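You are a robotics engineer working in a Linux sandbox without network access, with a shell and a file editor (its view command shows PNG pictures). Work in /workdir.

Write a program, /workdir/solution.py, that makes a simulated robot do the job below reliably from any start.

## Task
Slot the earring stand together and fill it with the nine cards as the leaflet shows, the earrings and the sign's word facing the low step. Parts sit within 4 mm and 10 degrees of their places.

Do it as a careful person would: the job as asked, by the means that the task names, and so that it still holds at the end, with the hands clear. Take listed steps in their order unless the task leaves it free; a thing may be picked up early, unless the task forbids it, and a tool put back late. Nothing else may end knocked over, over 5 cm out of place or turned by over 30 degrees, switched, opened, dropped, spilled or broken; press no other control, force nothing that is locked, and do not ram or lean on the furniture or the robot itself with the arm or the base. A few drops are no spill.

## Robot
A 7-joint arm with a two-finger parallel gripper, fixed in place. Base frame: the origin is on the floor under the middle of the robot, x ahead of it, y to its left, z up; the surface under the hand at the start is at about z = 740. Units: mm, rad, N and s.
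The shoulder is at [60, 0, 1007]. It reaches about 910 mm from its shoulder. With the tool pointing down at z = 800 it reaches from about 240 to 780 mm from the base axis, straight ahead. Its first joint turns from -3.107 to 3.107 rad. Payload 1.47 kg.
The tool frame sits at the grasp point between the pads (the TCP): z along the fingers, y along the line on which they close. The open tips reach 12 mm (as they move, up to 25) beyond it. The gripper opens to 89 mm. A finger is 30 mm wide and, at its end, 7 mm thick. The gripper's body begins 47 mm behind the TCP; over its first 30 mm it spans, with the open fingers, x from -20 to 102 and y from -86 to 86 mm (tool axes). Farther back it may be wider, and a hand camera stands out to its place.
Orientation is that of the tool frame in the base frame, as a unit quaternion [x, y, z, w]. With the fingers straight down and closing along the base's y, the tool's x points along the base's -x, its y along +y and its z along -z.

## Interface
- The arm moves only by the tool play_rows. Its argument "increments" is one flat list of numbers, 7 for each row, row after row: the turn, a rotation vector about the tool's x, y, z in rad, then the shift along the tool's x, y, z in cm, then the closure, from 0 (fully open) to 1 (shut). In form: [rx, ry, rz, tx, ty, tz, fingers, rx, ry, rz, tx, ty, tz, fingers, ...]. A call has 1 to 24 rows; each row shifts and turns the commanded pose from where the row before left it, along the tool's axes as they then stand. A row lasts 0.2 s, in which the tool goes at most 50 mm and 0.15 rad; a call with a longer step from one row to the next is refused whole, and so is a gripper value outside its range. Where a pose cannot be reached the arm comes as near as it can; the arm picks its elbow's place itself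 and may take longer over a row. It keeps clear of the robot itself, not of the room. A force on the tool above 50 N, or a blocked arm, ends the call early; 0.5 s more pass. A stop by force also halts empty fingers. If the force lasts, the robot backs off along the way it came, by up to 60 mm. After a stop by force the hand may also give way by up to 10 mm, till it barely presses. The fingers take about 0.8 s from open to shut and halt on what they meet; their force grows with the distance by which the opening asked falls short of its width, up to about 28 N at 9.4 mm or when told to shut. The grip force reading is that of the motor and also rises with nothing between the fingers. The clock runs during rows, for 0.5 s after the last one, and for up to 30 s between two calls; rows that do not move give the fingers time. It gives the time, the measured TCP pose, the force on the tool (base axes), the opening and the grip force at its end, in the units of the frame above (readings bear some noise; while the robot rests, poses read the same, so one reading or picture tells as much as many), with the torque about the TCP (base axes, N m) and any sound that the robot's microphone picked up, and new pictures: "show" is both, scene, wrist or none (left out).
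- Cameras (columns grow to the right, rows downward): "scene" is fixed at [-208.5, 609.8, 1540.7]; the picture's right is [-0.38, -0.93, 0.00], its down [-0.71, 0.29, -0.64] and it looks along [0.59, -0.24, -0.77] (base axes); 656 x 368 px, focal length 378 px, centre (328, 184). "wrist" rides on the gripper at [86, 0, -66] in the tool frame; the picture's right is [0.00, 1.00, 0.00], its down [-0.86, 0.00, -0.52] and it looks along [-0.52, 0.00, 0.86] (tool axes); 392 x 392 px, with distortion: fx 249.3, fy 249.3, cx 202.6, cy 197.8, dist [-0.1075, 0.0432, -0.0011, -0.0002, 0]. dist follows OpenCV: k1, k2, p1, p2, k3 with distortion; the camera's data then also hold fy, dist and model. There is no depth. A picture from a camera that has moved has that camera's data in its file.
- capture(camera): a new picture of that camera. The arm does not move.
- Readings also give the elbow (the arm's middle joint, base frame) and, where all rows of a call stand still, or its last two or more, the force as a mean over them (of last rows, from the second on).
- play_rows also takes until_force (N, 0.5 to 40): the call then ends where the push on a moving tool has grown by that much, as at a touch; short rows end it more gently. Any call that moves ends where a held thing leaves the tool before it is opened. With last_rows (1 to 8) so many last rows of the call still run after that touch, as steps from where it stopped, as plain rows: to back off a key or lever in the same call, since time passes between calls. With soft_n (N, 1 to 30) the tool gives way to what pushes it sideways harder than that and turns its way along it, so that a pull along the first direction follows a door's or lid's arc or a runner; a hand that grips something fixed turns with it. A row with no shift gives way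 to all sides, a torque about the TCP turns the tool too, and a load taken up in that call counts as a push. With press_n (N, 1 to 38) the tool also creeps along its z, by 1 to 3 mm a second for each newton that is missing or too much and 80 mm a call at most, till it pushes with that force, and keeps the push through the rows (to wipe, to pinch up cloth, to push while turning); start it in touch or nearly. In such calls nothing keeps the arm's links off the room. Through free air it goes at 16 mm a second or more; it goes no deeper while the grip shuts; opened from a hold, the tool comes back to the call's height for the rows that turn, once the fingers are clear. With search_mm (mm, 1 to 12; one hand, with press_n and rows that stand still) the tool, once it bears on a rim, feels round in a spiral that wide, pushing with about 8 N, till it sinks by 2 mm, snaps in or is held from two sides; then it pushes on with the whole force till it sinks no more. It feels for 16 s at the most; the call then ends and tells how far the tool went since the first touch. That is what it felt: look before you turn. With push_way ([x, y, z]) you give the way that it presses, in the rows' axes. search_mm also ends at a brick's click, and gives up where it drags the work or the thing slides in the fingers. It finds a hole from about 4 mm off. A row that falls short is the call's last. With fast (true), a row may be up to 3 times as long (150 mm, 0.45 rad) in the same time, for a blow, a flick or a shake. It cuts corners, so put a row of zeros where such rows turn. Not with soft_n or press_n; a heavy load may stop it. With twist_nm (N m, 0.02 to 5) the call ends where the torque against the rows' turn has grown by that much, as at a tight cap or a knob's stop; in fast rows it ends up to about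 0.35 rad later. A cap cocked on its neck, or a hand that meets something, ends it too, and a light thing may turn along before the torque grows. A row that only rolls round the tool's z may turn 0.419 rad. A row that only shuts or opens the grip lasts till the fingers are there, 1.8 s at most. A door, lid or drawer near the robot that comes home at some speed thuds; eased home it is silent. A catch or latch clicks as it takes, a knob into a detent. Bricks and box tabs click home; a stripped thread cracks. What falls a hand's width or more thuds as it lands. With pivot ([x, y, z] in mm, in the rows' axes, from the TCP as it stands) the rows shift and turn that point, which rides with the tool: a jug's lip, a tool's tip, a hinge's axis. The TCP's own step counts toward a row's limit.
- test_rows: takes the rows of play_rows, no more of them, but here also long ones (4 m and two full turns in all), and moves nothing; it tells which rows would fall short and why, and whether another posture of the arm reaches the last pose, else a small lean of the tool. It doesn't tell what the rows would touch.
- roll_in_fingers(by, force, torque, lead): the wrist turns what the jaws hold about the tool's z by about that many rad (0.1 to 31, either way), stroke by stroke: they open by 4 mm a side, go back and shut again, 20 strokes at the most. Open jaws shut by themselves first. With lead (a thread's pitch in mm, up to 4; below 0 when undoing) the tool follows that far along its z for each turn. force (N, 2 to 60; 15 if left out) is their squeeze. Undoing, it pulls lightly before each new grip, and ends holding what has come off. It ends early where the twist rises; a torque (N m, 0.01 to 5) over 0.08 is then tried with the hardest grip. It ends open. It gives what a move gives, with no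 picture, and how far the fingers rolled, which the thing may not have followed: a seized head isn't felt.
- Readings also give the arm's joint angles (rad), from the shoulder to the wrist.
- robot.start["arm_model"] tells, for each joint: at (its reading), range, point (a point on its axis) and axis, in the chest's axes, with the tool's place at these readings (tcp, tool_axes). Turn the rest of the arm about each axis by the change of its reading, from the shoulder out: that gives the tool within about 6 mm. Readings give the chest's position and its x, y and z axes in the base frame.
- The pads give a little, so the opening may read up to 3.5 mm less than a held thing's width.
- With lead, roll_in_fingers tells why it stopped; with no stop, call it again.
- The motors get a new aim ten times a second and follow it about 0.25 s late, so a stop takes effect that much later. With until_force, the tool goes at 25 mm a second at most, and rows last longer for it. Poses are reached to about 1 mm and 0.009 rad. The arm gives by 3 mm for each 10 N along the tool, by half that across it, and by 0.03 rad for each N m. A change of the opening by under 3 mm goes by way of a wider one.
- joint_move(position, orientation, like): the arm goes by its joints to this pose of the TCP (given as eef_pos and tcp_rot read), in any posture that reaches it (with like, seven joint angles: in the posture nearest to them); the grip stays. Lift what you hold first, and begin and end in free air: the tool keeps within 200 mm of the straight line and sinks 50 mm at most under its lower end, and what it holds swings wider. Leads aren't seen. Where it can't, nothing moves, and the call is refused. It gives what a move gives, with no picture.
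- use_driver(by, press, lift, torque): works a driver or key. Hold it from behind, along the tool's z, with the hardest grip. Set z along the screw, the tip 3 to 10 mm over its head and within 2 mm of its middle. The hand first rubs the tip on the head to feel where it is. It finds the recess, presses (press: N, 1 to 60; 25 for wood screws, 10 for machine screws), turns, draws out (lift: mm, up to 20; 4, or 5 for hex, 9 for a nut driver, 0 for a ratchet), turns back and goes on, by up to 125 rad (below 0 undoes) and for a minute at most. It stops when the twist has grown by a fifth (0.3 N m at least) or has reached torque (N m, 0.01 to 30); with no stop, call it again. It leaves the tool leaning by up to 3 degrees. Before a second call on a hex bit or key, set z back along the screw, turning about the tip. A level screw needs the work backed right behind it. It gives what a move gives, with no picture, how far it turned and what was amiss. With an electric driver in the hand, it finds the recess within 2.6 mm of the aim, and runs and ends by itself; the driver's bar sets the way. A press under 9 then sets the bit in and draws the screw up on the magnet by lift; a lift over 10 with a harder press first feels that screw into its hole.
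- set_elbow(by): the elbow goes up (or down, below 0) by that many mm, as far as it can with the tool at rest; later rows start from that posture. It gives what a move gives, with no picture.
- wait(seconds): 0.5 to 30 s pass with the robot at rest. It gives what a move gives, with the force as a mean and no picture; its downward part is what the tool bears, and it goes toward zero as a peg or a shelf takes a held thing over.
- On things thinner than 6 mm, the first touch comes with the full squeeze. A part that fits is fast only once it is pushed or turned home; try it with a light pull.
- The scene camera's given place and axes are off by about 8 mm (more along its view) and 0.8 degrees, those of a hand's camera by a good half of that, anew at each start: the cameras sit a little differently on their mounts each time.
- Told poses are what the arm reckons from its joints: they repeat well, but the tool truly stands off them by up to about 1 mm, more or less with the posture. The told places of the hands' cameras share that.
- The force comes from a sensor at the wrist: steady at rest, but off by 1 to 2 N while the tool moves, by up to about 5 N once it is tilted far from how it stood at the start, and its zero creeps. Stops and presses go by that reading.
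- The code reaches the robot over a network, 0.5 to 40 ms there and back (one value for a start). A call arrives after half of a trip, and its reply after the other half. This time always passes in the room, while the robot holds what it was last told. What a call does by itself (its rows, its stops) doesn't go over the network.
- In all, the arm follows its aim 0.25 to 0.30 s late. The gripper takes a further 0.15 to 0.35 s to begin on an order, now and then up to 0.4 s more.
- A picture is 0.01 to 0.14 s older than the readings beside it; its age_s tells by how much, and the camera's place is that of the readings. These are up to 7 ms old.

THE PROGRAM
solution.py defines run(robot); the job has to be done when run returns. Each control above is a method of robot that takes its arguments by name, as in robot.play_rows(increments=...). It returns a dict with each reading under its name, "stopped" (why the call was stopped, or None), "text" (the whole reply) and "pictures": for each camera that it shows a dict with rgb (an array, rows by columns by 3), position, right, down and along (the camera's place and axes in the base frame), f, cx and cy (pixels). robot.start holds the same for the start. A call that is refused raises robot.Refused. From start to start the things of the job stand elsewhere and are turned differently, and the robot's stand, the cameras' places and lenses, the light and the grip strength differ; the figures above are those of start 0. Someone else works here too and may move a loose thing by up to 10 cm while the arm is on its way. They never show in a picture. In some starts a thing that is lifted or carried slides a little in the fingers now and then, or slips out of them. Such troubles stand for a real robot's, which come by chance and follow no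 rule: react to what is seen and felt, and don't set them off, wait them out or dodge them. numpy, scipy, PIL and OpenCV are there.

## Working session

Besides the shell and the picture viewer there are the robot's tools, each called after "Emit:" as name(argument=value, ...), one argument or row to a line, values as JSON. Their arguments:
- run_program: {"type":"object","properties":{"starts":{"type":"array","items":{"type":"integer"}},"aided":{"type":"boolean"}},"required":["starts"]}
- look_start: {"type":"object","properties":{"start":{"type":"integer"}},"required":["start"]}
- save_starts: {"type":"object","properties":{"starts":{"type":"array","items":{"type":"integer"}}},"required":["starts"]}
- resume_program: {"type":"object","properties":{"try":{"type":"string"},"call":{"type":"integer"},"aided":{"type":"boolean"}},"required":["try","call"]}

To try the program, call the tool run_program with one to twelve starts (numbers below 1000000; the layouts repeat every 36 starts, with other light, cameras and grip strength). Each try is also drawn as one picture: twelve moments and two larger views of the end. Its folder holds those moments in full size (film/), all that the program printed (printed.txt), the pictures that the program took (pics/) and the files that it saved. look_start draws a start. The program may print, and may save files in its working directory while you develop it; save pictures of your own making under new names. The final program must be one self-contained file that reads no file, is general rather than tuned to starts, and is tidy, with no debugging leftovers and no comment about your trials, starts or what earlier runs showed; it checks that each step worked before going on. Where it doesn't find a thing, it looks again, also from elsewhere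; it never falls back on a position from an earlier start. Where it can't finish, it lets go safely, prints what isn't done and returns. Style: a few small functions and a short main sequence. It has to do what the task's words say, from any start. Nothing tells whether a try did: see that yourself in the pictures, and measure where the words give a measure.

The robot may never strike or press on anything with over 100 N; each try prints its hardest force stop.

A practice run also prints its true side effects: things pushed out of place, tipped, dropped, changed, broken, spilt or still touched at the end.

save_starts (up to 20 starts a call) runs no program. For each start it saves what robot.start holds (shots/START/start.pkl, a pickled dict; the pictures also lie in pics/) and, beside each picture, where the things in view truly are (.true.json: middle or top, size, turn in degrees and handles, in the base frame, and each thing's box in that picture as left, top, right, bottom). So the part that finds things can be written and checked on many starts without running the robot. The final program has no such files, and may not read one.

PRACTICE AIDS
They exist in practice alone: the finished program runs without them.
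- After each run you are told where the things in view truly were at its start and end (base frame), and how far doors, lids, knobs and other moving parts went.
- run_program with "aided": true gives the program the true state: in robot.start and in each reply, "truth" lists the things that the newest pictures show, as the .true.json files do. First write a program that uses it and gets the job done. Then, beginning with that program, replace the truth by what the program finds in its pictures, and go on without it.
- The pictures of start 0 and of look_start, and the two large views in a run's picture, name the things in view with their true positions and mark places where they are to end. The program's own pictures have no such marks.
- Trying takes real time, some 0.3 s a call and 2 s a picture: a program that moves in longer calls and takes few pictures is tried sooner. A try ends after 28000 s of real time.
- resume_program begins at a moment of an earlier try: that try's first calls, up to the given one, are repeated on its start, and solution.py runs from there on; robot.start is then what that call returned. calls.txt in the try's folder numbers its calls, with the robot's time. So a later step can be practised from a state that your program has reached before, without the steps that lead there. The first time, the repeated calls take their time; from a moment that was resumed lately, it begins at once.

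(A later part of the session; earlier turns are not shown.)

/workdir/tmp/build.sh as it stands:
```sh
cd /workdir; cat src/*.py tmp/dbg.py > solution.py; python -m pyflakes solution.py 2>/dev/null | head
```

```bash
cd /workdir && cat src/g_hand.py
```

```text
# ---------------------------------------------------------------- handling

@dataclass
class Grip:
    """A way to hold a part. Its poses are the tool's in the part's frame.

    The fingers come from above to at, feel on till they press, shut, and go through lifts. The part
    then hangs as taken says; held is the same, or the deeper grip that it needs before it is seated.
    """
    cost: float
    above: np.ndarray
    at: np.ndarray
    lifts: list
    taken: np.ndarray
    held: np.ndarray
    thickness: float
    opening: float
    release: float
    retreat: np.ndarray
    press: float = 0.0


def grips(spots, top, low, thickness, gaps, leans=(0,), hinge=0.0, face=np.eye(4), extra=0.0,
          pitches=np.arange(-5, 6) * 0.15):
    """Grips from above at spots along x, with the fingers from the height top down to low."""
    for x, side, pitch, lean, gap in itertools.product(spots, (0, np.pi), pitches, leans, gaps):
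        corner = 16 * abs(np.sin(pitch))
        tool = pose((x, 0, low + corner), (0, 0, side)) @ DOWN @ turned(y=pitch) @ pose((0, 0, -fingertip(thickness)))
        leaning = pose((0, 0, hinge), (lean, 0, 0)) @ pose((0, 0, -hinge)) @ tool
        cost = extra + abs(x - spots[0]) / 60 + abs(pitch - 0.04) + 4 * abs(lean) + 0.3 * gaps.index(gap)
        if top - low - corner > 4:
            yield Grip(cost, face @ raised(leaning, top - low + 15), face @ leaning, [], face @ tool, face @ tool,
                       thickness, thickness + 2 * gap, thickness + 2 * gap, face[:3, 2] * 1.3 * (top - low + 15))


def rail_grips(T):
    along, leans, turns = (0, 18, -18, 36, -36, 54, -54, 78, -78, 100, -100), (0, 0.2, -0.2), upper_face(T)
    face = turned(x=turns * np.pi / 2)
    top, thickness = (12, 18) if turns % 2 else (9, 24)
    shallow = grips(along, top, top - 5.5, thickness, [4, 2], face=face, extra=0.4)
    if turns == 0:
        low = min(-6 + 14 * abs(T[2, 1]), 0)
        return [*grips(along, top, low, thickness, [6, 3.5, 1.8], leans, low), *shallow]
    return [*grips(along, top, top - 9, thickness, [4, 2], leans, top - 9, face), *shallow]


def edge_pinches(grip, edge, width, length):
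    """The grip for a part that lies: slanting fingers pinch its jutting edge and raise it till it lines up.

    The frame edge lies at the middle of that edge's underside, with z away from the part and y upward.
    """
    held, tip = inv(edge) @ grip.held, fingertip(grip.thickness)
    depth = -apply(held, [(-16, 0, tip), (16, 0, tip)])[:, 2].min()
    scoops = [(3.3, 1.2, 4), (5.5, 1.2, 4)]
    for deepest, slope, press in [*itertools.product((9, 6.5, 4), (0, 0.2, 0.4, 0.55, 0.7, 0.85, 1), [0]), *scoops]:
        shallow = raised(held, depth - deepest)
        x, _, z = apply(inv(shallow), np.outer(np.linspace(-0.35, 0.35, 15), (width, 0, 0))).T
        bite = np.minimum(tip - z, 16 - abs(x)).max()
        if bite < min(3.5, 0.8 * deepest):
            continue
        skewed = grip.thickness / np.cos(slope) + deepest * np.tan(slope)
        tool = turned(x=-slope) @ pose((0, (skewed - grip.thickness) / 2, 0)) @ shallow
        lifts = [edge @ pose((0, length * np.sin(a), length * (np.cos(a) - 1))) @ tool for a in np.linspace(0, slope, 10)]
        risk = 1 if press else 3 * slope ** 2 / bite + (9 - bite) / 20
        yield replace(grip, cost=grip.cost + 0.3 + risk, opening=skewed + (4 if press else 6.5), press=press,
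                      above=lifts[0] @ pose((0, 0, -deepest - 20)), at=lifts[0] @ pose((0, 0, -5.3 if press else 0)),
                      lifts=lifts, taken=edge @ shallow)


PINCHES = {SIDE: ([62], 35.5, 10), CARD: ([0], 16, 8), SIGN: ([0, 18, -18, 36, -36], 25, 10)}


def pinches(shape, T, turns=None):
    """Grips on the faces of a flat part: those that can seat it, or any at the edge so many quarter turns on."""
    face, half = turned(y=(turns or 0) * np.pi / 2), shape.plate[0, 3]
    x, _, z = apply(inv(face), shape.corners).T
    top, ends, lean = z.max(), x[z > z.max() - 1], (T @ face)[2, 1]
    spots, depth, gap = PINCHES[shape]
    spots = spots if turns is None else ends.mean() + np.array([0, 8, -8, 16, -16][:1 + int(np.ptp(ends) / 10)])
    leans = (0, 0.07, -0.07, 0.14, -0.14) if shape is SIGN else (0,)
    yield from grips(spots, top, top - depth, 2 * half, [gap, 3], leans, z.min() + 6, face)
    if abs(lean) > 0.3 and shape is not SIDE:
        edge = face @ pose((ends.mean(), 0, top), (0, 0, np.pi * (lean < 0))) @ pose((0, -half, 0))
        for grip in grips(spots, top, top - depth, 2 * half, [3], face=face):
            yield from edge_pinches(grip, edge, np.ptp(ends), np.ptp(z))


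def flat_grips(shape, T):
    """Grips on a flat part that lies: across a side or the sign, or on a card's earrings."""
    face = turned(x=-np.sign(T[2, 1]) * np.pi / 2)
    if shape is CARD:
        return list(grips([0], 16, 1, 22, [8], face=pose((0, 0, 27)) @ face)) * int(T[2, 1] < 0)
    if shape is SIGN:
        lean = np.clip(np.arcsin(-(T @ face)[2, 1]), -0.4, 0.4)
        return list(grips((0, 25, -25, 50, -50, 75, -75, 96, -96), 14, -1.5 - 21 * abs(lean), 42, [8, 4], [lean],
                          face=pose((0, 0, 21)) @ face, extra=-3 * abs(lean)))
    return [*grips([0], 14, -2, 72.5, [7], face=pose((-8, 0, 24.7)) @ face),
            *grips([0], 14, -2, 18, [8], face=pose((64.7, 0, 116)) @ face @ turned(z=np.pi / 2), extra=0.2)]


def post_grips(T):
    """Slanting grips across the post of a side that lies, with which it can be stood up."""
    face = pose((64.7, 0, 125), (0, 0, -np.sign(T[2, 1]) * np.pi / 2)) @ turned(y=-np.pi / 2)
    options = [grips((0, 12, -12), 6, low, 18, [8], face=face, extra=0.4 + low / 15, pitches=(0.6, 0.75, 0.9, 1.05))
               for low in (-15, -11, -7)]
    return [grip for grip in itertools.chain(*options) if grip.held[2, 2] < 0]


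EASY, HOVER, NO_PLAN = 1.5, 22.0, (7.0, None, None)
GIVE = 0.5  # The arm yields outward as it pushes down.
PROBES = [(0, 0), (0, 0), (1.6, 0), (-1.6, 0), (0, 0), (3.3, 0), (-3.3, 0), (0, 0), (0, 2), (0, -2), (6, 0), (-6, 0)]
DEPTH = {SIDE: 11.5, RAIL: 11, CARD: 9, SIGN: 24}
PLAY = {SIDE: (1.5, 1, 0.5, 0.012, 0.003, 0.008), RAIL: (3, 3, 1, 0.005, 0.005, 0.02),
        CARD: (0.7, 1, 0.5, 0.045, 0.004, 0.01), SIGN: (0.1, 1, 0.3, 0.02, 0.003, 0.008)}


def target(part):
    """Where the part is to sit, by the parts that bear it."""
    left, right = (apply(s.pose @ inv(s.place) @ part.place, (x, 0, 0))
                   for s, x in ((part.supports[0], -SIDE_X), (part.supports[-1], SIDE_X)))
    return pose((left + right) / 2, (0, 0, np.arctan2(*(right - left)[1::-1])))


def strain(bench, tools, width, obstacles):
    """What it costs to have the hand at these poses, for want of reach or room."""
    spare = min(bench.arm.spare_reach(tool) for tool in tools)
    if spare < 4:
        return np.inf
    body = np.concatenate([solids(tool, BODY) for tool in tools])
    gap = min(bench.room(tools, width, obstacles, enough=3), clearance(body, obstacles, 8) - 5)
    return 0.02 * max(25 - spare, 0) + max(2.5 - gap, 0) if gap > -1.2 else np.inf


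def plan(bench, options, start, goals, obstacles):
    """The cheapest of these grips and goals with room and reach at both ends, as (cost, grip, goal)."""
    best = NO_PLAN
    for grip in sorted(options, key=lambda g: g.cost):
        if grip.cost > best[0]:
            break
        taking = strain(bench, [start @ T for T in (grip.above, grip.at, *grip.lifts[-1:])], grip.opening, obstacles)
        taking += 2 * max(np.arccos(-(start @ grip.at)[2, 2] * 0.999) - 0.7, 0)
        taking += 0.4 * sum(np.all(abs(twist(inv(miss) @ start @ grip.at)) < [12] * 3 + [0.35] * 3) for miss in bench.misses)
        for goal in goals * int(grip.cost + taking < best[0]):
            leaving = strain(bench, [goal @ grip.held, raised(goal @ grip.held, 30)], grip.release, obstacles)
            first, last = (bench.arm.heading(tool)[1] for tool in (start @ grip.at, goal @ grip.held))
            cost = grip.cost + max(taking, leaving) + 0.02 * abs(first - 0.3) + 0.04 * abs(last - first)
            best = min(best, (cost, grip, goal), key=lambda option: option[0])
    return best


def plan_seating(bench, part, start):
    """How to bring the part from the pose start to its seat."""
    if part.shape is RAIL:
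        options = rail_grips(start) if upper_face(start) == 0 else []
    else:
        options = [grip for grip in pinches(part.shape, start) if part.shape is CARD or not grip.lifts]
    return plan(bench, options, start, both_ways(part, target(part)), bench.obstacles(part))


def ease(bench, rail, obstacles):
    """The cost of the best grip on a rail where it lies."""
    return plan(bench, rail_grips(rail.pose), rail.pose, [rail.pose], obstacles)[0]


def both_ways(part, goal):
    return [goal, goal @ turned(z=np.pi)] if part.shape is RAIL else [goal]


def lose(part, why):
    part.forget()
    raise Trouble(why)


def close_on(bench, part, grip, path):
    """Shut the fingers at the first of these poses, go through the others, and lift the part clear."""
    arm = bench.arm
    arm.grip(0)
    note("shut", arm.width, arm.force)
    arm.play(path[1:], until_force=12)
    note("gripped", part.name, arm.width, arm.force, arm.reply["gripper_force"], round(grip.cost, 2), len(path))
    off_centre = untwist(twist(inv(arm.pose) @ path[-1]) * (1, 0, 1, 0, 1, 0) * (len(path) == 1))
    bench.held, bench.grip, bench.hold, bench.origin = part, grip, off_centre @ inv(grip.taken), arm.pose
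    earrings = part.shape is CARD and unit(grip.retreat)[2] < 0.9
    if not 0.5 * grip.thickness < arm.width < 1.2 * grip.thickness + (7 if earrings else 1.3):
        let_go(bench, part.pose)
        lose(part, "the fingers missed it")
    out = unit((arm.aim @ bench.hold)[:3, :3] @ grip.retreat)
    if not arm.move(pose(20 * out) @ arm.aim if out[2] > 0.9 else raised(arm.aim, 20), 4, until_force=15):
        raise Trouble("it did not come free")


def see_face(bench, part):
    """Measure where an upright flat part stands, which a look along its edge doesn't tell."""
    front = near_face(bench, part.pose)
    for toward in (0.7 * front + (0, 0, 1), -0.5 * front + (0, 0, 1)):
        view = bench.look_at(apply(part.pose, part.shape.middle), toward, 230)
        if bench.refit(part, [view], (8, 1.5, 0.4, 0.015, 0.002, 0.015)):
            return
    lose(part, "it has been moved")


def pick(bench, part, grip):
    arm = bench.arm
    arm.grip(grip.opening)
    bench.misses.append(part.pose @ grip.at)
    bench.travel(arm.within_reach(part.pose @ grip.above))
    view = arm.look()
    seen = bench.refit(part, [view], PLAY[part.shape])
    if part.shape is RAIL and not (seen and walnut_share(bench, part.pose, [view], bench.others(part)) > 0.7):
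        lose(part, "it has been moved")
    above, path = arm.within_reach(part.pose @ grip.above), [part.pose @ T for T in (grip.at, *grip.lifts)]
    arm.move(above)
    if not arm.move(path[0], 4, until_force=5) and np.linalg.norm((arm.pose - path[0])[:3, 3]) > 3:
        arm.move(above)
        lose(part, "the fingers met something")
    if grip.press:
        arm.press(grip.press)
        path = [pose((arm.aim - path[1])[:3, 3]) @ T for T in path]
    close_on(bench, part, grip, path)
    bench.misses.pop()


def free_spots(bench):
    """Level frames on the mat and on the base where there may be room to put a part down."""
    return [bench.board.pose @ pose((x, y, 0)) for x, y in ((262, -100), (0, -135))] + [bench.base.pose @ pose((20, 0, 0))]


def footings(bench, part):
    """Poses at which a flat part can stand on its bottom edge, facing as it does in its place."""
    upright = raised(pose(-part.place[:3, 3]) @ part.place, -part.shape.corners[:, 2].min())
    return vacant([spot @ upright for spot in free_spots(bench)], part.shape, bench.obstacles(part))


def square_up(bench):
    """Stand the held flat part on its bottom edge, so that it can be gripped afresh."""
    arm, part, grip, obstacles = bench.arm, bench.held, bench.grip, bench.obstacles(bench.held)
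    stands = footings(bench, part)
    if not stands:
        return
    stand = min(stands, key=lambda T: strain(bench, [T @ grip.held, raised(T @ grip.held, 30)], grip.release, obstacles))
    bench.travel(raised(stand @ inv(bench.hold), HOVER + 5))
    arm.move(raised(stand @ inv(bench.hold), -8), 3, until_force=2.5)
    note("squared", (arm.pose @ bench.hold - stand)[:3, 3].round(1))
    if part.shape is CARD:
        arm.grip(grip.thickness + 5)
        arm.move(stand @ grip.held, 3, until_force=3)
        close_on(bench, part, replace(grip, taken=grip.held, lifts=[]), [stand @ grip.held])
    else:
        let_go(bench, stand)
        see_face(bench, part)
        take(bench, part)


def see_hold(bench, view):
    """Measure how far a held rail or side has slid or swung. Cards and the sign show too little."""
    part = bench.held
    if part.shape in (RAIL, SIDE):
        shape, sigma = (RAIL, (1.2, 0.4, 1.5, 0.003, 0.008, 0.003)) if part.shape is RAIL else \
            (SIDE_FOOT, (0.3, 0.2, 0.3, 0.001, 0.008, 0.001))
        pads = pose(apply(inv(bench.hold), (0, 0, 15)))
        options = [view], bench.others(part), sigma, pads[:3, 3]
        firm, firm_score = fit(shape, part.pose, *options)
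        swings = [raised(part.pose, -sag) @ pads @ turned(y=0.02 * k) @ inv(pads)
                  for k in range(-5, 6) for sag in ((0, 5) if part.shape is RAIL else (0,))]
        slid, slid_score = best_fit(shape, swings, *options)
        note("hold", part.name, round(firm_score, 2), round(slid_score, 2), (twist(inv(part.pose) @ (slid if slid_score > firm_score + 0.1 else firm)) * K).round(1))
        bench.hold = inv(bench.arm.pose) @ (slid if slid_score > firm_score + 0.1 else firm)


def line_up(bench, part):
    """Hold the part over its place and measure both. Gives the tool's pose that seats it."""
    for _ in range(4):
        above = raised(target(part) @ inv(bench.hold), DEPTH[part.shape] + HOVER)
        if np.linalg.norm((above - bench.arm.aim)[:2, 3]) > 15:
            bench.travel(above)
        else:
            bench.arm.move(above, 5)
        view = bench.arm.look()
        see_hold(bench, view)
        if not see_stand(bench, [view], [levelled(bench.base.pose)], NUDGED):
            find_stand(bench)
            continue
        for support in part.supports:
            bench.refit(support, [view], (0.4, 0.4, 0.3, 0.005, 0.002, 0.003))
        home = target(part) @ inv(bench.hold)
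        if np.linalg.norm((home - above)[:2, 3]) < 8:
            return home
    raise Trouble("it could not be lined up")


def push_home(arm, home):
    """Go down gently, giving way to the slot's bevel, until the part bears. Gives how far short it stays."""
    unloaded, short, start = arm.force, np.inf, arm.aim
    for force in (4, 4, 5, 5, 6, 6):
        arm.play([start] + arm.line(start, raised(home, -2.5), 1.5) + [raised(home, -2.5)], until_force=force)
        before, short = short, arm.pose[2, 3] - home[2, 3]
        aside = (arm.force - unloaded) * (1, 1, 0)
        note("   push", round(short, 1), (home[:3, :3].T @ aside).round(1))
        if short < 2 or short > before - 0.5 and np.linalg.norm(aside) < 0.35:
            break
        home = pose(0.7 * aside / max(np.linalg.norm(aside), 0.5)) @ home
        start = raised(home, short + 0.5)
    return short


def let_go(bench, rest):
    """Open the fingers and draw them off the part, which is then expected at the pose rest."""
    arm, part, grip = bench.arm, bench.held, bench.grip
    back = (arm.aim @ bench.hold)[:3, :3] @ grip.retreat
    arm.grip(grip.release)
    bench.held, part.pose = None, rest
    arm.move(arm.within_reach(pose(back) @ arm.aim), 8)


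def insert(bench, part):
    """Feel the part into its slot. After a miss it may have slid in the fingers, so it is gripped afresh."""
    arm = bench.arm
    for count, offset in enumerate(PROBES):
        if bench.grip.lifts or count % 3 == 1 and part.shape is not RAIL:
            square_up(bench)
        home = line_up(bench, part)
        home = pose(target(part)[:3, :2] @ offset + GIVE * unit((arm.shoulder - home[:3, 3]) * (1, 1, 0))) @ home
        above = raised(home, DEPTH[part.shape] + HOVER)
        arm.move(raised(above, 5 - HOVER), 4, until_force=4)
        short = push_home(arm, home)
        note("inserted", part.name, offset, round(short, 1), arm.force)
        if arm.width < 0.5 * bench.grip.thickness:
            raise Trouble("it slipped out")
        if short < 4:
            return let_go(bench, target(part))
        arm.move(raised(arm.aim, above[2, 3] - arm.aim[2, 3]), 4)
    raise Trouble("it did not go in")


def misfit(part, T):
    """How far a part at T is from sitting in its place, at its ends."""
    tilt = abs(T[2, 0]) + (T[2, 2] < 0.97)
    return np.linalg.norm((T - target(part))[:3, 3]) + part.shape.corners[:, 0].max() * tilt


def looks_seated(bench, part, view):
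    leans = (0.16, 0.08, 0, -0.14) if part.shape is CARD else (0,)
    T, score = best_fit(part.shape, [target(part) @ turned(x=lean) for lean in leans], [view],
                        bench.others(part), (0.7, 0.7, 1.5, 0.02, 0.012, 0.006))
    note("check", part.name, round(score, 2), (twist(inv(target(part)) @ T) * K).round(1))
    return score > SEEN and misfit(part, T) < 3.5


def check_seats(bench, parts):
    """See from the front, and if need be from its left and right, which of these parts sit in their places."""
    middle = np.mean([apply(target(part), part.shape.middle) for part in parts], 0)
    aside = -np.sign(parts[0].place[0, 3]) if parts[0].shape is SIDE else 0
    for part in parts:
        part.pose = target(part) @ turned(x=0.16 * (part.shape is CARD))
    for toward in ((0.6 * aside, -0.5, 1), (-0.4, -0.3, 1), (0.4, -0.6, 1)):
        view = bench.look_at(middle, bench.base.pose[:3, :3] @ toward, 230)
        if not see_stand(bench, [view], [levelled(bench.base.pose)], NUDGED):
            find_stand(bench)
        for part in parts:
            part.seated = looks_seated(bench, part, view)
        parts = [part for part in parts if not part.seated]
        if not parts:
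            return True
    for part in parts:
        part.forget()
    return False


def rail_moves(bench, rail):
    """Grips and goals that stand a rail upright on a free spot, or tip it toward that."""
    turns = upper_face(rail.pose)
    roll = (0, -0.62, -2.0, 0.62)[turns]
    lowest = 12 * abs(np.sin(roll)) + 9 * abs(np.cos(roll))
    spots = [(x, y) for x in (245, 0, 130) for y in (-125, -70, -150, -100, -45)]
    for drop, (x, y) in itertools.product((0.5, 6, 12, 20) if turns else (0.5,), spots):
        goals = [T @ turned(x=roll) for T in both_ways(rail, bench.board.pose @ pose((x, y, lowest + drop)))]
        if clearance(solids(goals[0], RAIL.boxes), bench.others(rail, bench.board)) > 22:
            yield rail_grips(rail.pose), goals


def vacant(poses, shape, obstacles, gaps=(50, 25, 6)):
    """The poses that leave the widest of these gaps round the shape."""
    for gap in gaps:
        roomy = [T for T in poses if clearance(solids(raised(T, gap), shape.boxes), obstacles, gap) > gap - 1]
        if roomy:
            break
    return roomy


def round_spots(bench, shape, attitude):
    """Poses of the shape in that attitude on the free spots, at all headings."""
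    corners = apply(attitude, shape.corners)
    foot = np.r_[(corners.min(0) + corners.max(0))[:2] / 2, corners[:, 2].min()]
    return [spot @ turned(z=k * np.pi / 4) @ pose(-foot) @ attitude for spot in free_spots(bench) for k in range(8)]


def on_ledges(bench, part):
    """Poses at which a flat part lies with its top out over a ledge: the base, the board, or the sides' holders."""
    shape, board = part.shape, bench.board.pose
    if shape is SIDE:
        ledges = [bench.base.pose @ pose((20, -160, 0)), board @ pose((0, -260, 0)), board @ pose((245, -260, 0))]
    elif shape is SIGN:
        ledges = [board @ pose((245, y, 14)) for y in (0, 50)]
    else:
        ledges = [board @ pose((x, y - 78, 14)) for x, y in SIDE_HOLDERS]
    lying = (pose((0, 0, shape.plate[0, 3]), (np.pi / 2, 0, 0)) @ turned(z=np.pi * (part.pose[2, 1] < 0))
             @ pose((0, 0, -shape.corners[:, 2].max())))
    elsewhere = [ledge @ lying for ledge in ledges if np.linalg.norm(ledge @ lying - part.pose) > 12]
    return vacant(elsewhere, shape, bench.obstacles(part), [4])


def dearer(options, extra):
    return [replace(grip, cost=grip.cost + extra) for grip in options]


def plate_moves(bench, part):
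    """Grips and goals for a fallen flat part: stand it up, lay it over a ledge, or else flat and face up."""
    shape, obstacles = part.shape, bench.obstacles(part)
    ledges = on_ledges(bench, part) if part.face_seen and abs(part.pose[2, 1]) > 0.5 else []
    if shape is SIDE:
        stands = vacant(round_spots(bench, shape, np.eye(4)), shape, obstacles, [6])
        stands = [T for T in stands if plan_seating(bench, part, T)[0] < EASY]
        yield post_grips(part.pose), stands
        ledges = [T for T in ledges if plan(bench, post_grips(T), T, stands, obstacles)[0] < 0.6]
    if shape is SIGN and part.pose[2, 2] < 0.95:
        yield pinches(shape, part.pose), footings(bench, part)
    yield dearer(flat_grips(shape, part.pose), 1), ledges
    flat = vacant(round_spots(bench, shape, turned(x=-np.pi / 2)), shape, obstacles)
    for turns in (0, 2, 1, 3, 0.5, 1.5, 2.5, 3.5):
        face = turned(y=turns * np.pi / 2)
        hinge = face @ pose((0, 0, apply(inv(face), shape.corners)[:, 2].min()))
        tipped = hinge @ turned(x={SIDE: 0.45, CARD: 0.75, SIGN: 0.95}[shape]) @ inv(hinge)
        yield dearer(pinches(shape, part.pose, turns), 1.2), [T @ tipped for T in flat]


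def plan_move(bench, part):
    """How to lay a part down so that it is easier to take, as (cost, grip, goal)."""
    best = NO_PLAN
    for options, goals in (rail_moves if part.shape is RAIL else plate_moves)(bench, part):
        best = min(best, plan(bench, options, part.pose, goals, bench.obstacles(part)), key=lambda option: option[0])
        if best[0] < (0.9 if part.shape is RAIL else EASY):
            break
    return best


def move(bench, part, grip, goal):
    """Lay a part down at the goal and see how it has come to lie."""
    note("move", part.name, round(grip.cost, 2), grip.thickness, len(grip.lifts), (twist(inv(bench.board.pose) @ goal) * K).round())
    pick(bench, part, grip)
    bench.travel(raised(goal @ inv(bench.hold), 15))
    bench.arm.move(raised(goal @ inv(bench.hold), -5 if grip.lifts else -1.5), 2, until_force=2.5)
    let_go(bench, raised(goal, bench.board.pose[2, 3] + 10 - goal[2, 3]) if part.shape is RAIL else goal)
    part.last_seen = goal
    inspect(bench, part, apply(goal, part.shape.middle))


def free_rails(bench):
    """Move the rails that the sides would shut in."""
    for rail in bench.rails:
        if rail.pose is None:
            find_again(bench, rail)
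        now = bench.obstacles(rail, *bench.sides)
        later = np.concatenate([now] + [solids(target(side), SIDE.boxes) for side in bench.sides])
        if ease(bench, rail, later) > max(ease(bench, rail, now) + 0.3, 0.8):
            _, grip, goal = plan_move(bench, rail)
            if grip:
                move(bench, rail, grip, goal)


def choose_rail(bench, rail):
    """Of the loose rails, take the handiest one for this seat."""
    loose = [other for other in bench.rails if other.pose is not None and not other.seated]
    handiest = min(loose, key=lambda other: upper_face(other.pose) % 2 + ease(bench, other, bench.obstacles(other)))
    rail.pose, handiest.pose = handiest.pose, rail.pose
    if rail.last_seen is not None or rail.pose[2, 2] < 1 - 1e-9:
        rail.last_seen = rail.pose
        inspect_rail(bench, rail)


def make_ready(bench, part):
    """Lay the part anew until it can be brought to its seat. Gives the grip and the goal for that."""
    least, possible, _ = plan_seating(bench, part, target(part))
    for moves in range(4 if possible else 0):
        if part.pose is None:
            raise Trouble("it was not seen")
        cost, grip, goal = plan_seating(bench, part, part.pose) if part.face_seen else NO_PLAN
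        cost = cost - least - 0.6 * moves if grip else np.inf
        move_cost, move_grip, move_goal = plan_move(bench, part) if cost > EASY - 0.3 else NO_PLAN
        waits = clearance(solids(part.pose, part.shape.boxes), solids_of(bench.rails), 20) == 20
        if not (grip or move_grip) or waits and min(cost, move_cost - EASY) > bench.daring:
            break
        if cost < move_cost + 0.2:
            return grip, goal
        move(bench, part, move_grip, move_goal)
    raise Stuck("there is no room to grip it")


def take(bench, part):
    """Pick the part up in a grip that can seat it. A rail may go in either way round."""
    grip, goal = make_ready(bench, part)
    pick(bench, part, grip)
    flip = inv(target(part)) @ goal
    bench.grip, bench.hold = replace(grip, held=flip @ grip.held), bench.hold @ flip


def recover(bench):
    """Leave the hand empty and clear: put back what it still holds."""
    arm, part = bench.arm, bench.held
    if part and arm.width > 1:
        arm.play(bench.route(raised(bench.origin, HOVER), 20))
        arm.move(bench.origin, 3, until_force=4)
        arm.grip(arm.width + 10)
    if part:
        part.pose, bench.held = arm.pose @ bench.hold, None
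        part.forget()
    arm.move(arm.within_reach(raised(arm.aim, 45)), 10)


def put_in(bench, part):
    if part.pose is not None and part.last_seen is not None and part.shape is not RAIL:
        inspect(bench, part, apply(part.pose, part.shape.middle))
    if part.pose is None:
        find_again(bench, part)
    if part.shape is SIDE:
        free_rails(bench)
    if misfit(part, part.pose) > 3:
        carry_in(bench, part)
    if not check_seats(bench, [part]):
        raise Trouble("it does not sit in its place")


def carry_in(bench, part):
    if part.shape is RAIL:
        choose_rail(bench, part)
    loose = solids_of([other for other in bench.parts[2:] if other is not part and not other.seated])
    if min(clearance(solids(raised(target(part), z), part.shape.boxes), loose) for z in (0, HOVER)) < 0:
        raise Stuck("something lies in its place")
    if part.shape is SIGN and part.last_seen is None:
        see_face(bench, part)
    take(bench, part)
    insert(bench, part)


def place(bench, part):
    """Put a part in, with further tries if that goes wrong."""
    for _ in range(3):
        try:
            return put_in(bench, part)
        except Trouble as trouble:
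            print(f"{part.name}: {trouble}")
            recover(bench)
            if isinstance(trouble, Stuck):
                return


def complete(bench, step):
    """Do one of the leaflet's steps. A part that is hard to get at waits till the others have made room."""
    for daring, part in itertools.product((1.2, 2.2, 3.5, 7), step):
        bench.daring = daring
        if not part.seated and all(support.seated for support in part.supports):
            place(bench, part)
    if not all(part.seated for part in step):
        raise Trouble("The work can't go on.")


def run(robot):
    bench = Bench(robot)
    try:
        survey(bench)
        for step in (bench.sides, *([rail] for rail in bench.rails), bench.cards, [bench.sign]):
            complete(bench, step)
        if not check_seats(bench, bench.parts[:1:-1]):
            complete(bench, bench.parts[2:])
    except Trouble as trouble:
        print(trouble)
    recover(bench)
    missing = [part.name for part in bench.parts[2:] if not part.seated]
    print("Not done: " + ", ".join(missing) if missing else "The stand is complete.")
```

```bash
cd /workdir && cat src/f_survey.py
```

```text
# ---------------------------------------------------------------- finding the parts

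WORK_AREA = (-440, 500, -260, 190)


def lay_out(bench, board):
    """Expect the parts in the board's holders."""
    bench.board.pose = board
    bench.sign.pose = board @ pose((*SIGN_HOLDER, 0))
    for side, (x, y) in zip(bench.sides, SIDE_HOLDERS):
        side.pose = board @ pose((x, y, 14), (0, 0, np.pi / 2))
    for card, (x, y) in zip(bench.cards, CARD_HOLDERS):
        card.pose = board @ pose((x, y + 0.4, 6), (0.14, 0, 0))


def find_board(bench):
    scene = View(bench.arm.robot.start["pictures"]["scene"])
    for x, guess in itertools.product((20, -60, 100), board_guesses([scene], TABLE + BOARD_THICKNESS)):
        lay_out(bench, guess)
        view = bench.look_from(bench.over(x, -30, 260, 180, 0.3))
        bench.mat = mat_colour(view, guess)
        place, = bench.places([view], walnut, (220, 160), 18, (-270, 270, -220, 200), 1, solids_of([]))
        T, score = fit(BASE, place, [view], solids_of([]), (5, 5, 8, 0.012, 0.012, 0.025))
        if score > SEEN:
            bench.base.pose = raised(levelled(T), place[2, 3] - T[2, 3])
            lay_out(bench, raised(bench.base.pose, -18))
            return view
    raise Trouble("the board was not found")


def find_mount(bench, views):
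    """Work out how the camera really sits on the hand, from its pictures of the board and the base."""
    sightings = []
    for view, part in itertools.product(views, (bench.board, bench.base)):
        blocks = bench.others(part, bench.board)
        T, score = fit(part.shape, part.pose, [view], blocks, (8, 8, 8, 0.012, 0.012, 0.015))
        sightings += [(part, view, T, blocks)] * int(score > 0.55)
    mount, (board, bench.base.pose) = calibrate(sightings, [bench.board, bench.base])
    lay_out(bench, board)
    for view in views:
        view.pose = view.told @ mount
    bench.arm.mount = mount @ centring(views)
    note("mount", (twist(mount) * K).round(2), (twist(bench.arm.mount) * K).round(2), len(sightings))


def name_cards(bench, above):
    fronts = [bench.look_from(bench.over(-250, y - 20, 105, 255, -0.2)) for y in (-150, -95, -40)]
    for card in bench.cards:
        bench.refit(card, [above] + fronts, (1, 1, 1, 0.04, 0.005, 0.01))
    table = [[likeness(other.name, card.pose, [fronts[i // 3]], bench.mat, bench.others(card))
              for i, card in enumerate(bench.cards)] for other in bench.cards]
    poses = [bench.cards[i].pose for i in linear_sum_assignment(table, maximize=True)[1]]
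    note("cards", linear_sum_assignment(table, maximize=True)[1], np.max(table, 1).round(2))
    for card, T in zip(bench.cards, poses):
        card.pose = T


def upper_face(T):
    """The quarter turns about its x that bring a lying part's frame nearest to upright."""
    return int(np.rint(np.arctan2(-T[2, 1], T[2, 2]) / (np.pi / 2))) % 4


def settled(bench, T):
    """A rail that lies well within the mat lies flat on it."""
    x, y, z = apply(inv(bench.board.pose), T[:3, 3])
    face = turned(x=upper_face(T) * np.pi / 2)
    if abs(x) < 350 and abs(y + 25) < 145 and z < 15 and abs(T[2, 0]) < 0.04:
        return levelled(T @ face) @ inv(face)
    return T


def fit_rail(bench, guess, views, blocks):
    rolls = [guess @ turned(x=roll) for roll in np.arange(8) * np.pi / 4]
    T, score = best_fit(RAIL, rolls, views, blocks, (8, 3, 5, 0.15, 0.03, 0.025))
    return settled(bench, T), score


def walnut_share(bench, T, views, blocks):
    """How much of a rail's length at T shows walnut; nothing if other things fill that place."""
    if clearance(solids(T, RAIL.boxes), blocks) < -5:
        return 0.0
    strip = ground_map(views, raised(T @ turned(x=upper_face(T) * np.pi / 2), 4), (-90, 91, -6, 7), 12,
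                       lambda view: walnut(*log_colours(view, bench.mat)), blocks)
    return np.sum(strip > 0.15) / max(np.sum(strip >= 0), 8)


def find_rails(bench, views, heights=(12,)):
    """Give the rails whose place isn't known the likeliest places in the pictures."""
    for rail in [rail for rail in bench.rails if rail.pose is None]:
        blocks = bench.others()
        places = [raised(T, -5) for height in heights
                  for T in bench.places(views, walnut, (200, 24), height, WORK_AREA, 2, blocks)]
        found = [fit_rail(bench, T, views, blocks) for T in places
                 if clearance(solids(T, RAIL.boxes), solids_of(bench.rails)) > -8]
        found = [(score * walnut_share(bench, T, views, blocks), T) for T, score in found]
        merit, T = max(found, key=lambda f: f[0], default=(0, None))
        note("rail", round(merit, 2))
        rail.pose = T if merit > 0.25 else None


def inspect_rail(bench, rail):
    """Look at a rail from both of its sides to see which way up it lies."""
    across = levelled(rail.pose)[:3, 1]
    bench.arm.grip(OPEN)
    views = [bench.look_at(rail.pose[:3, 3], (0, 0, 1) + side * across, 210) for side in (0.45, -0.45)]
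    T, score = fit_rail(bench, rail.pose, views, bench.others(rail))
    note("inspect", round(score, 2), (twist(inv(rail.pose) @ T) * K).round(1), upper_face(T))
    rail.pose = T if score > SEEN and walnut_share(bench, T, views, bench.others(rail)) > 0.8 else None


def see_stand(bench, views, guesses, sigma):
    """Move the base and what is seated on it to where the pictures show them."""
    stand = [part for part in bench.parts if part.seated]
    frame = [part for part in stand if part.shape is not CARD]
    T, score = best_fit(joined(frame), guesses, views, bench.others(*frame), sigma)
    if score > SEEN:
        moved = T @ inv(bench.base.pose)
        for part in stand:
            part.pose = moved @ part.pose
    return score > SEEN


def find_stand(bench):
    """Search for a base that is no longer where it was."""
    for stop in [(20, -40, 330, 180, 0.4), (0, -80, 330, 90, 0.3), (100, -40, 330, 150, 0.3)]:
        view = bench.look_from(bench.over(*stop))
        places = bench.places([view], walnut, (220, 160), 18, (-270, 270, -220, 200), 3, solids_of([]))
        places = [T @ turned(z=np.pi * (T[:3, 0] @ bench.base.pose[:3, 0] < 0)) for T in places]
        if see_stand(bench, [view], places + [levelled(bench.base.pose)], (8, 8, 1, 0.002, 0.002, 0.05)):
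            return
    raise Trouble("the stand was not found")


def survey(bench):
    bench.arm.grip(0)
    views = [find_board(bench)]
    for stop in [(270, -40, 260, 180, 0.5), (330, -80, 260, 110, 0.4), (0, -50, 140, 90, 0.15),
                 (40, -20, 130, 180, 0.5), (-60, -20, 130, 180, -0.25), (-230, -80, 200, 180, 0.4)]:
        views.append(bench.look_from(bench.over(*stop)))
    find_mount(bench, views)
    bench.arm.grip(OPEN)
    name_cards(bench, views[-1])
    bench.refit(bench.sign, views, (8, 1, 0.5, 0.01, 0.003, 0.01))
    for side in bench.sides:
        bench.refit(side, views, (1, 1, 0.5, 0.01, 0.005, 0.01))
    find_rails(bench, views[:3])


TINTS = {CARD: white, SIDE: birch, SIGN: green}


def sight(bench, part, view):
    """A view with the worth of its pixels in the search for a part, and the depths of what is known."""
    board = bench.board.pose
    ground = (-354, 354, -174, 124, -12, 0.1) if part.shape is SIDE else (*WORK_AREA[:2], -222, 150, -20, -11.9)
    alike = [other for other in bench.parts if other.shape is part.shape] + [bench.board] * (part.shape is SIDE)
    depths = view.depths(np.r_[bench.others(part), solids(board, ROOM[:1]), view.fingers])
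    unlike = view.depths(np.r_[bench.others(*alike), solids(board, [ground])])
    telling = cv2.erode(np.float32((unlike <= depths) & (depths < FAR)), np.ones((5, 5)))
    tint = TINTS[part.shape](*log_colours(view, bench.mat))
    return view, np.minimum(1.6 * tint - 0.6, telling).astype(np.float32), depths


def same_outline(shape, T):
    """The four poses at which a card or the sign fills the same rectangle."""
    over = pose((0, 0, shape.corners[:, 2].max()), (np.pi, 0, 0))
    return [T @ flip @ turned(z=angle) for flip in (np.eye(4), over) for angle in (0, np.pi)]


def near_face(bench, T):
    """The way that a flat part's face toward the robot looks."""
    return T[:3, 1] * np.sign(T[:3, 1] @ (bench.arm.shoulder - T[:3, 3]))


def read_sign(bench, T, views):
    """The pose of the sign with about the outline T, by its ends, its notches and its word."""
    blocks = bench.others(bench.sign)
    views = views + [bench.look_at(apply(T, SIGN.middle), 0.9 * near_face(bench, T) + (0, 0, 1), 230)]
    slid = [P @ pose((x, 0, 0)) for P in same_outline(SIGN, T)[::2] for x in range(-80, 81, 8)]
    T, _ = best_fit(SIGN, slid, views, blocks, (4, 2.5, 2.5, 0.1, 0.01, 0.02), SIGN.middle)
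    T, _ = best_fit(SIGN, same_outline(SIGN, T)[::2], views, blocks, (1, 1, 1, 0.05, 0.005, 0.005), SIGN.middle)
    return max((T, T @ turned(z=np.pi)), key=lambda P: lettering(SIGN, P, views, bench.mat, blocks))


def read_card(bench, sought, T, views):
    """Give the outline T to the card whose earrings it shows; a card's back is taken for the sought one."""
    seen, poses = (views, bench.mat, bench.others()), same_outline(CARD, T)
    table = np.array([[likeness(card.name, P, *seen) for P in poses] for card in bench.cards])
    best = np.argmax(table.max(1) + [0.1 * (card is sought) + 0.1 * (card.pose is None) for card in bench.cards])
    note("matches", bench.cards[best].name, table[best].round(2), table.max(1).round(1), np.round([lettering(CARD, P, *seen) for P in poses], 2))
    if table[best].max() < 0.3:
        sought.pose, sought.face_seen = max(poses, key=lambda P: P[2, 1]), False
        return
    merits = table[best] * [(1 + 3 * lettering(CARD, P, *seen)) * (1 + 0.5 * P[2, 2] ** 3) for P in poses]
    card = bench.cards[best]
    card.forget()
    card.pose, card.face_seen = poses[np.argmax(merits)], True


def scatter(bench, near, reach, ruled_out=()):
    """Random points over the work area within reach of a point, none of them by those that are ruled out."""
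    low, high = (np.clip(apply(inv(bench.board.pose), near)[:2] + side, WORK_AREA[::2], WORK_AREA[1::2])
                 for side in (-reach, reach))
    points = apply(bench.board.pose, bench.random.uniform((*low, -12), (*high, 180), (800000, 3)))
    for point in ruled_out:
        points = points[np.linalg.norm(points - point, axis=1) > 70]
    return np.resize(points, (40, 20000, 3))


def spot(bench, part, views, point):
    """Give a flat part the pose at which the pictures show its outline near the point. False if they don't."""
    shape, sights = part.shape, [sight(bench, part, view) for view in views]
    starts, _ = likely_points(sights, scatter(bench, point, 90))
    guesses = [cover(shape, sights, starts, bench.random) for _ in range(6 if shape is SIDE else 4)]
    sigma = np.r_[1, 1, 1, 0.8 / shape.levers] * (1 if shape is CARD else 2.5)
    T, score = best_fit(shape, guesses + [part.last_seen], views, bench.others(part), sigma, shape.middle)
    note("spot", part.name, round(score, 2), (twist(inv(bench.board.pose) @ T) * K).round())
    if score < {SIGN: 0.33, SIDE: SEEN, CARD: 0.5}[shape]:
        return False
    if shape is CARD:
        read_card(bench, part, T, views)
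    else:
        part.pose = read_sign(bench, T, views) if shape is SIGN else T
    return True


def inspect(bench, part, point):
    """Look closely from several sides to see just how a part lies near that point. False if none does."""
    if part.shape is RAIL:
        return inspect_rail(bench, part)
    bench.arm.grip(OPEN)
    views = [bench.look_at(point, bench.board.pose[:3, :3] @ toward, 170 if part.shape is CARD else 270)
             for toward in ((0, 0.3, 1), (-0.5, -0.3, 1), (0.4, -0.55, 1))]
    part.forget()
    found = spot(bench, part, views, point)
    for other in bench.cards:
        if found and other.lost:
            spot(bench, other, views, point)
    return found


def see_board(bench, views):
    """Follow the board, with the loose parts on it, and the stand, if they have been nudged."""
    board, stand = bench.board.pose, levelled(bench.base.pose)
    T, score = best_fit(BOARD, [board, raised(stand, board[2, 3] - stand[2, 3])], views, bench.others(bench.board),
                        (5, 5, 0.3, 0.001, 0.001, 0.012))
    moved = levelled(T) @ inv(board)
    note("board", round(score, 2), (twist(inv(board) @ T) * K).round(1))
    if score > SEEN and np.linalg.norm((T - board) @ (-250, -95, 0, 1)) > 2.5:
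        for part in bench.parts:
            if part.pose is not None and not part.seated:
                part.pose = moved @ part.pose
    see_stand(bench, views, [stand, moved @ stand], NUDGED)


def find_again(bench, part):
    """Search for a part that is not where it was expected."""
    bench.arm.grip(OPEN)
    near = bench.base.pose[:3, 3] if part.last_seen is None else part.last_seen[:3, 3]
    (x, y, _), ruled_out = apply(inv(bench.board.pose), near), []
    views = [bench.look_from(bench.over(*stop))
             for stop in [(x, y - 90, 230, 240, 0), (x + 30, y - 20, 260, 180, 0.45)]]
    see_board(bench, views)
    for reach, stop in [(130, (x, y - 60, 260, 90, 0.45)), (300, (20, -40, 280, 180, 0.4)),
                        (900, (280, -60, 260, 150, 0.45)), (900, (-230, -60, 260, 180, 0.45))]:
        views.append(bench.look_from(bench.over(*stop)))
        if part.shape is RAIL:
            find_rails(bench, views, (12, 30, 55, 85, 120))
        else:
            sights = [sight(bench, part, view) for view in views]
            points, votes = likely_points(sights, scatter(bench, near, reach, ruled_out))
            note("votes", round(votes, 2), apply(inv(bench.board.pose), points[0]).round())
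            if votes > 0.2 and not inspect(bench, part, points[0]):
                ruled_out.append(points[0])
        if part.pose is not None:
            return
    raise Stuck("it was not found")
```

```bash
cd /workdir && sh tmp/build.sh && wc -l solution.py && cat tmp/dbg.py | head -70
```

```text
1828 solution.py


import pickle as _pickle
K = np.array([1, 1, 1, 57.3, 57.3, 57.3])
_notes = None
def note(*a):
    print(_rec.n, *a, file=_notes, flush=True)
class _Rec:
    def __init__(s, r):
        s._r = r; s.start = r.start; s.Refused = r.Refused; s._f = open('log.pkl', 'wb'); _pickle.dump(('start', {}, r.start), s._f); s.n = 0
        s.fits = open('fits.pkl', 'wb')
    def __getattr__(s, name):
        def call(**kw):
            try:
                out = getattr(s._r, name)(**kw)
            except s.Refused as e:
                note('   # REFUSED', name, e); s.n += 1; _pickle.dump((name, kw, {'refused': str(e)}), s._f); raise
            s.n += 1
            _pickle.dump((name, kw, out), s._f); s._f.flush(); s.last = out
            extra = [l for l in out['text'].split('\n') if l.split(':')[0] not in ('time','eef_pos','tcp_rot','force','moment','gripper_width','gripper_force','joint angles','elbow','chest position','chest axes',"joints allow a turn about the tool's z of",'taken','mean force')]
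            extra = [l[:110] for l in extra if 'as much as was asked' not in l]
            if extra: note('   #', name, out.get('time'), extra)
            if name == 'capture' and out.get('truth') and _bench.held:
                p = _bench.held; T = _bench.arm.pose @ _bench.hold; c = apply(T, (p.shape.corners.min(0) + p.shape.corners.max(0)) / 2)
                key = p.name if p.shape is CARD else p.name.split()[-1]
                x = min([x for x in out['truth'] if key in x['name']], key=lambda x: np.linalg.norm(x['centre'] - c), default=None)
                if x: note('  held truth', p.name, (T[:3, :3].T @ (x['centre'] - c)).round(1), x['tilt'], round(np.degrees(np.arccos(min(T[2, 2], 1))), 1))
            return out
        return call
_names = {id(SIDE_FOOT): 'SIDE', id(BASE): 'BASE', id(SIDE): 'SIDE', id(RAIL): 'RAIL', id(SIGN): 'SIGN', id(CARD): 'CARD', id(BOARD): 'BOARD'}
_fit = fit
def fit(shape, guess, views, blocks, sigma, pivot=(0, 0, 0), *a, **k):
    import sys
    T, score = _fit(shape, guess, views, blocks, sigma, pivot, *a, **k)
    f = sys._getframe(1); who = f.f_code.co_name
    while who in ('refit', '<listcomp>', '<genexpr>', 'best_fit'): f = f.f_back; who = f.f_code.co_name
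    nm = _names.get(id(shape), 'STAND')
    _pickle.dump(dict(n=_rec.n, who=who, shape=nm, geom=(shape.edges, shape.boxes) if nm == 'STAND' else None, guess=guess, T=T, score=score, views=[(v.call, v.pose) for v in views], blocks=blocks.astype('f4'), sigma=sigma, pivot=pivot, mat=_bench.mat, board=_bench.board.pose), _rec.fits); _rec.fits.flush()
    if who not in ('find_mount', 'fit_rail', 'name_cards', 'check_seat', 'survey', 'see_hold', 'spot', 'looks_seated'):
        note('  fit', who, nm, round(score, 2), (twist(inv(guess @ pose(pivot)) @ T @ pose(pivot)) * K).round(1))
    return T, score
_look = Arm.look
def _look2(self):
    v = _look(self); v.call = _rec.n; return v
Arm.look = _look2
_binit = Bench.__init__
def _binit2(self, robot):
    global _bench
    _binit(self, robot); _bench = self
Bench.__init__ = _binit2
_tinit = Trouble.__init__
Trouble.__init__ = lambda s, *a: (note('TROUBLE', *a), _tinit(s, *a))[1]
def _saving(fn):
    def wrapped(bench, part, *a):
        b = bench
        if not b.held: _pickle.dump(dict(n=_rec.n, name=part.name, at=fn.__name__, mount=b.arm.mount, scene=getattr(b, 'scene_mount', None), mat=b.mat, closure=b.arm.closure, parts=[(p.pose, p.seated, p.last_seen, p.face_seen) for p in b.parts]), _states); _states.flush()
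        return fn(bench, part, *a)
    return wrapped
put_in, pick = _saving(put_in), _saving(pick)
_run = run
def run(robot):
    global _rec, _notes, _states
    _states = open('states.pkl', 'wb')
    np.set_printoptions(suppress=True, linewidth=200)
    _notes = open('notes.txt', 'w')
    _rec = _Rec(robot)
    _run(_rec)
```

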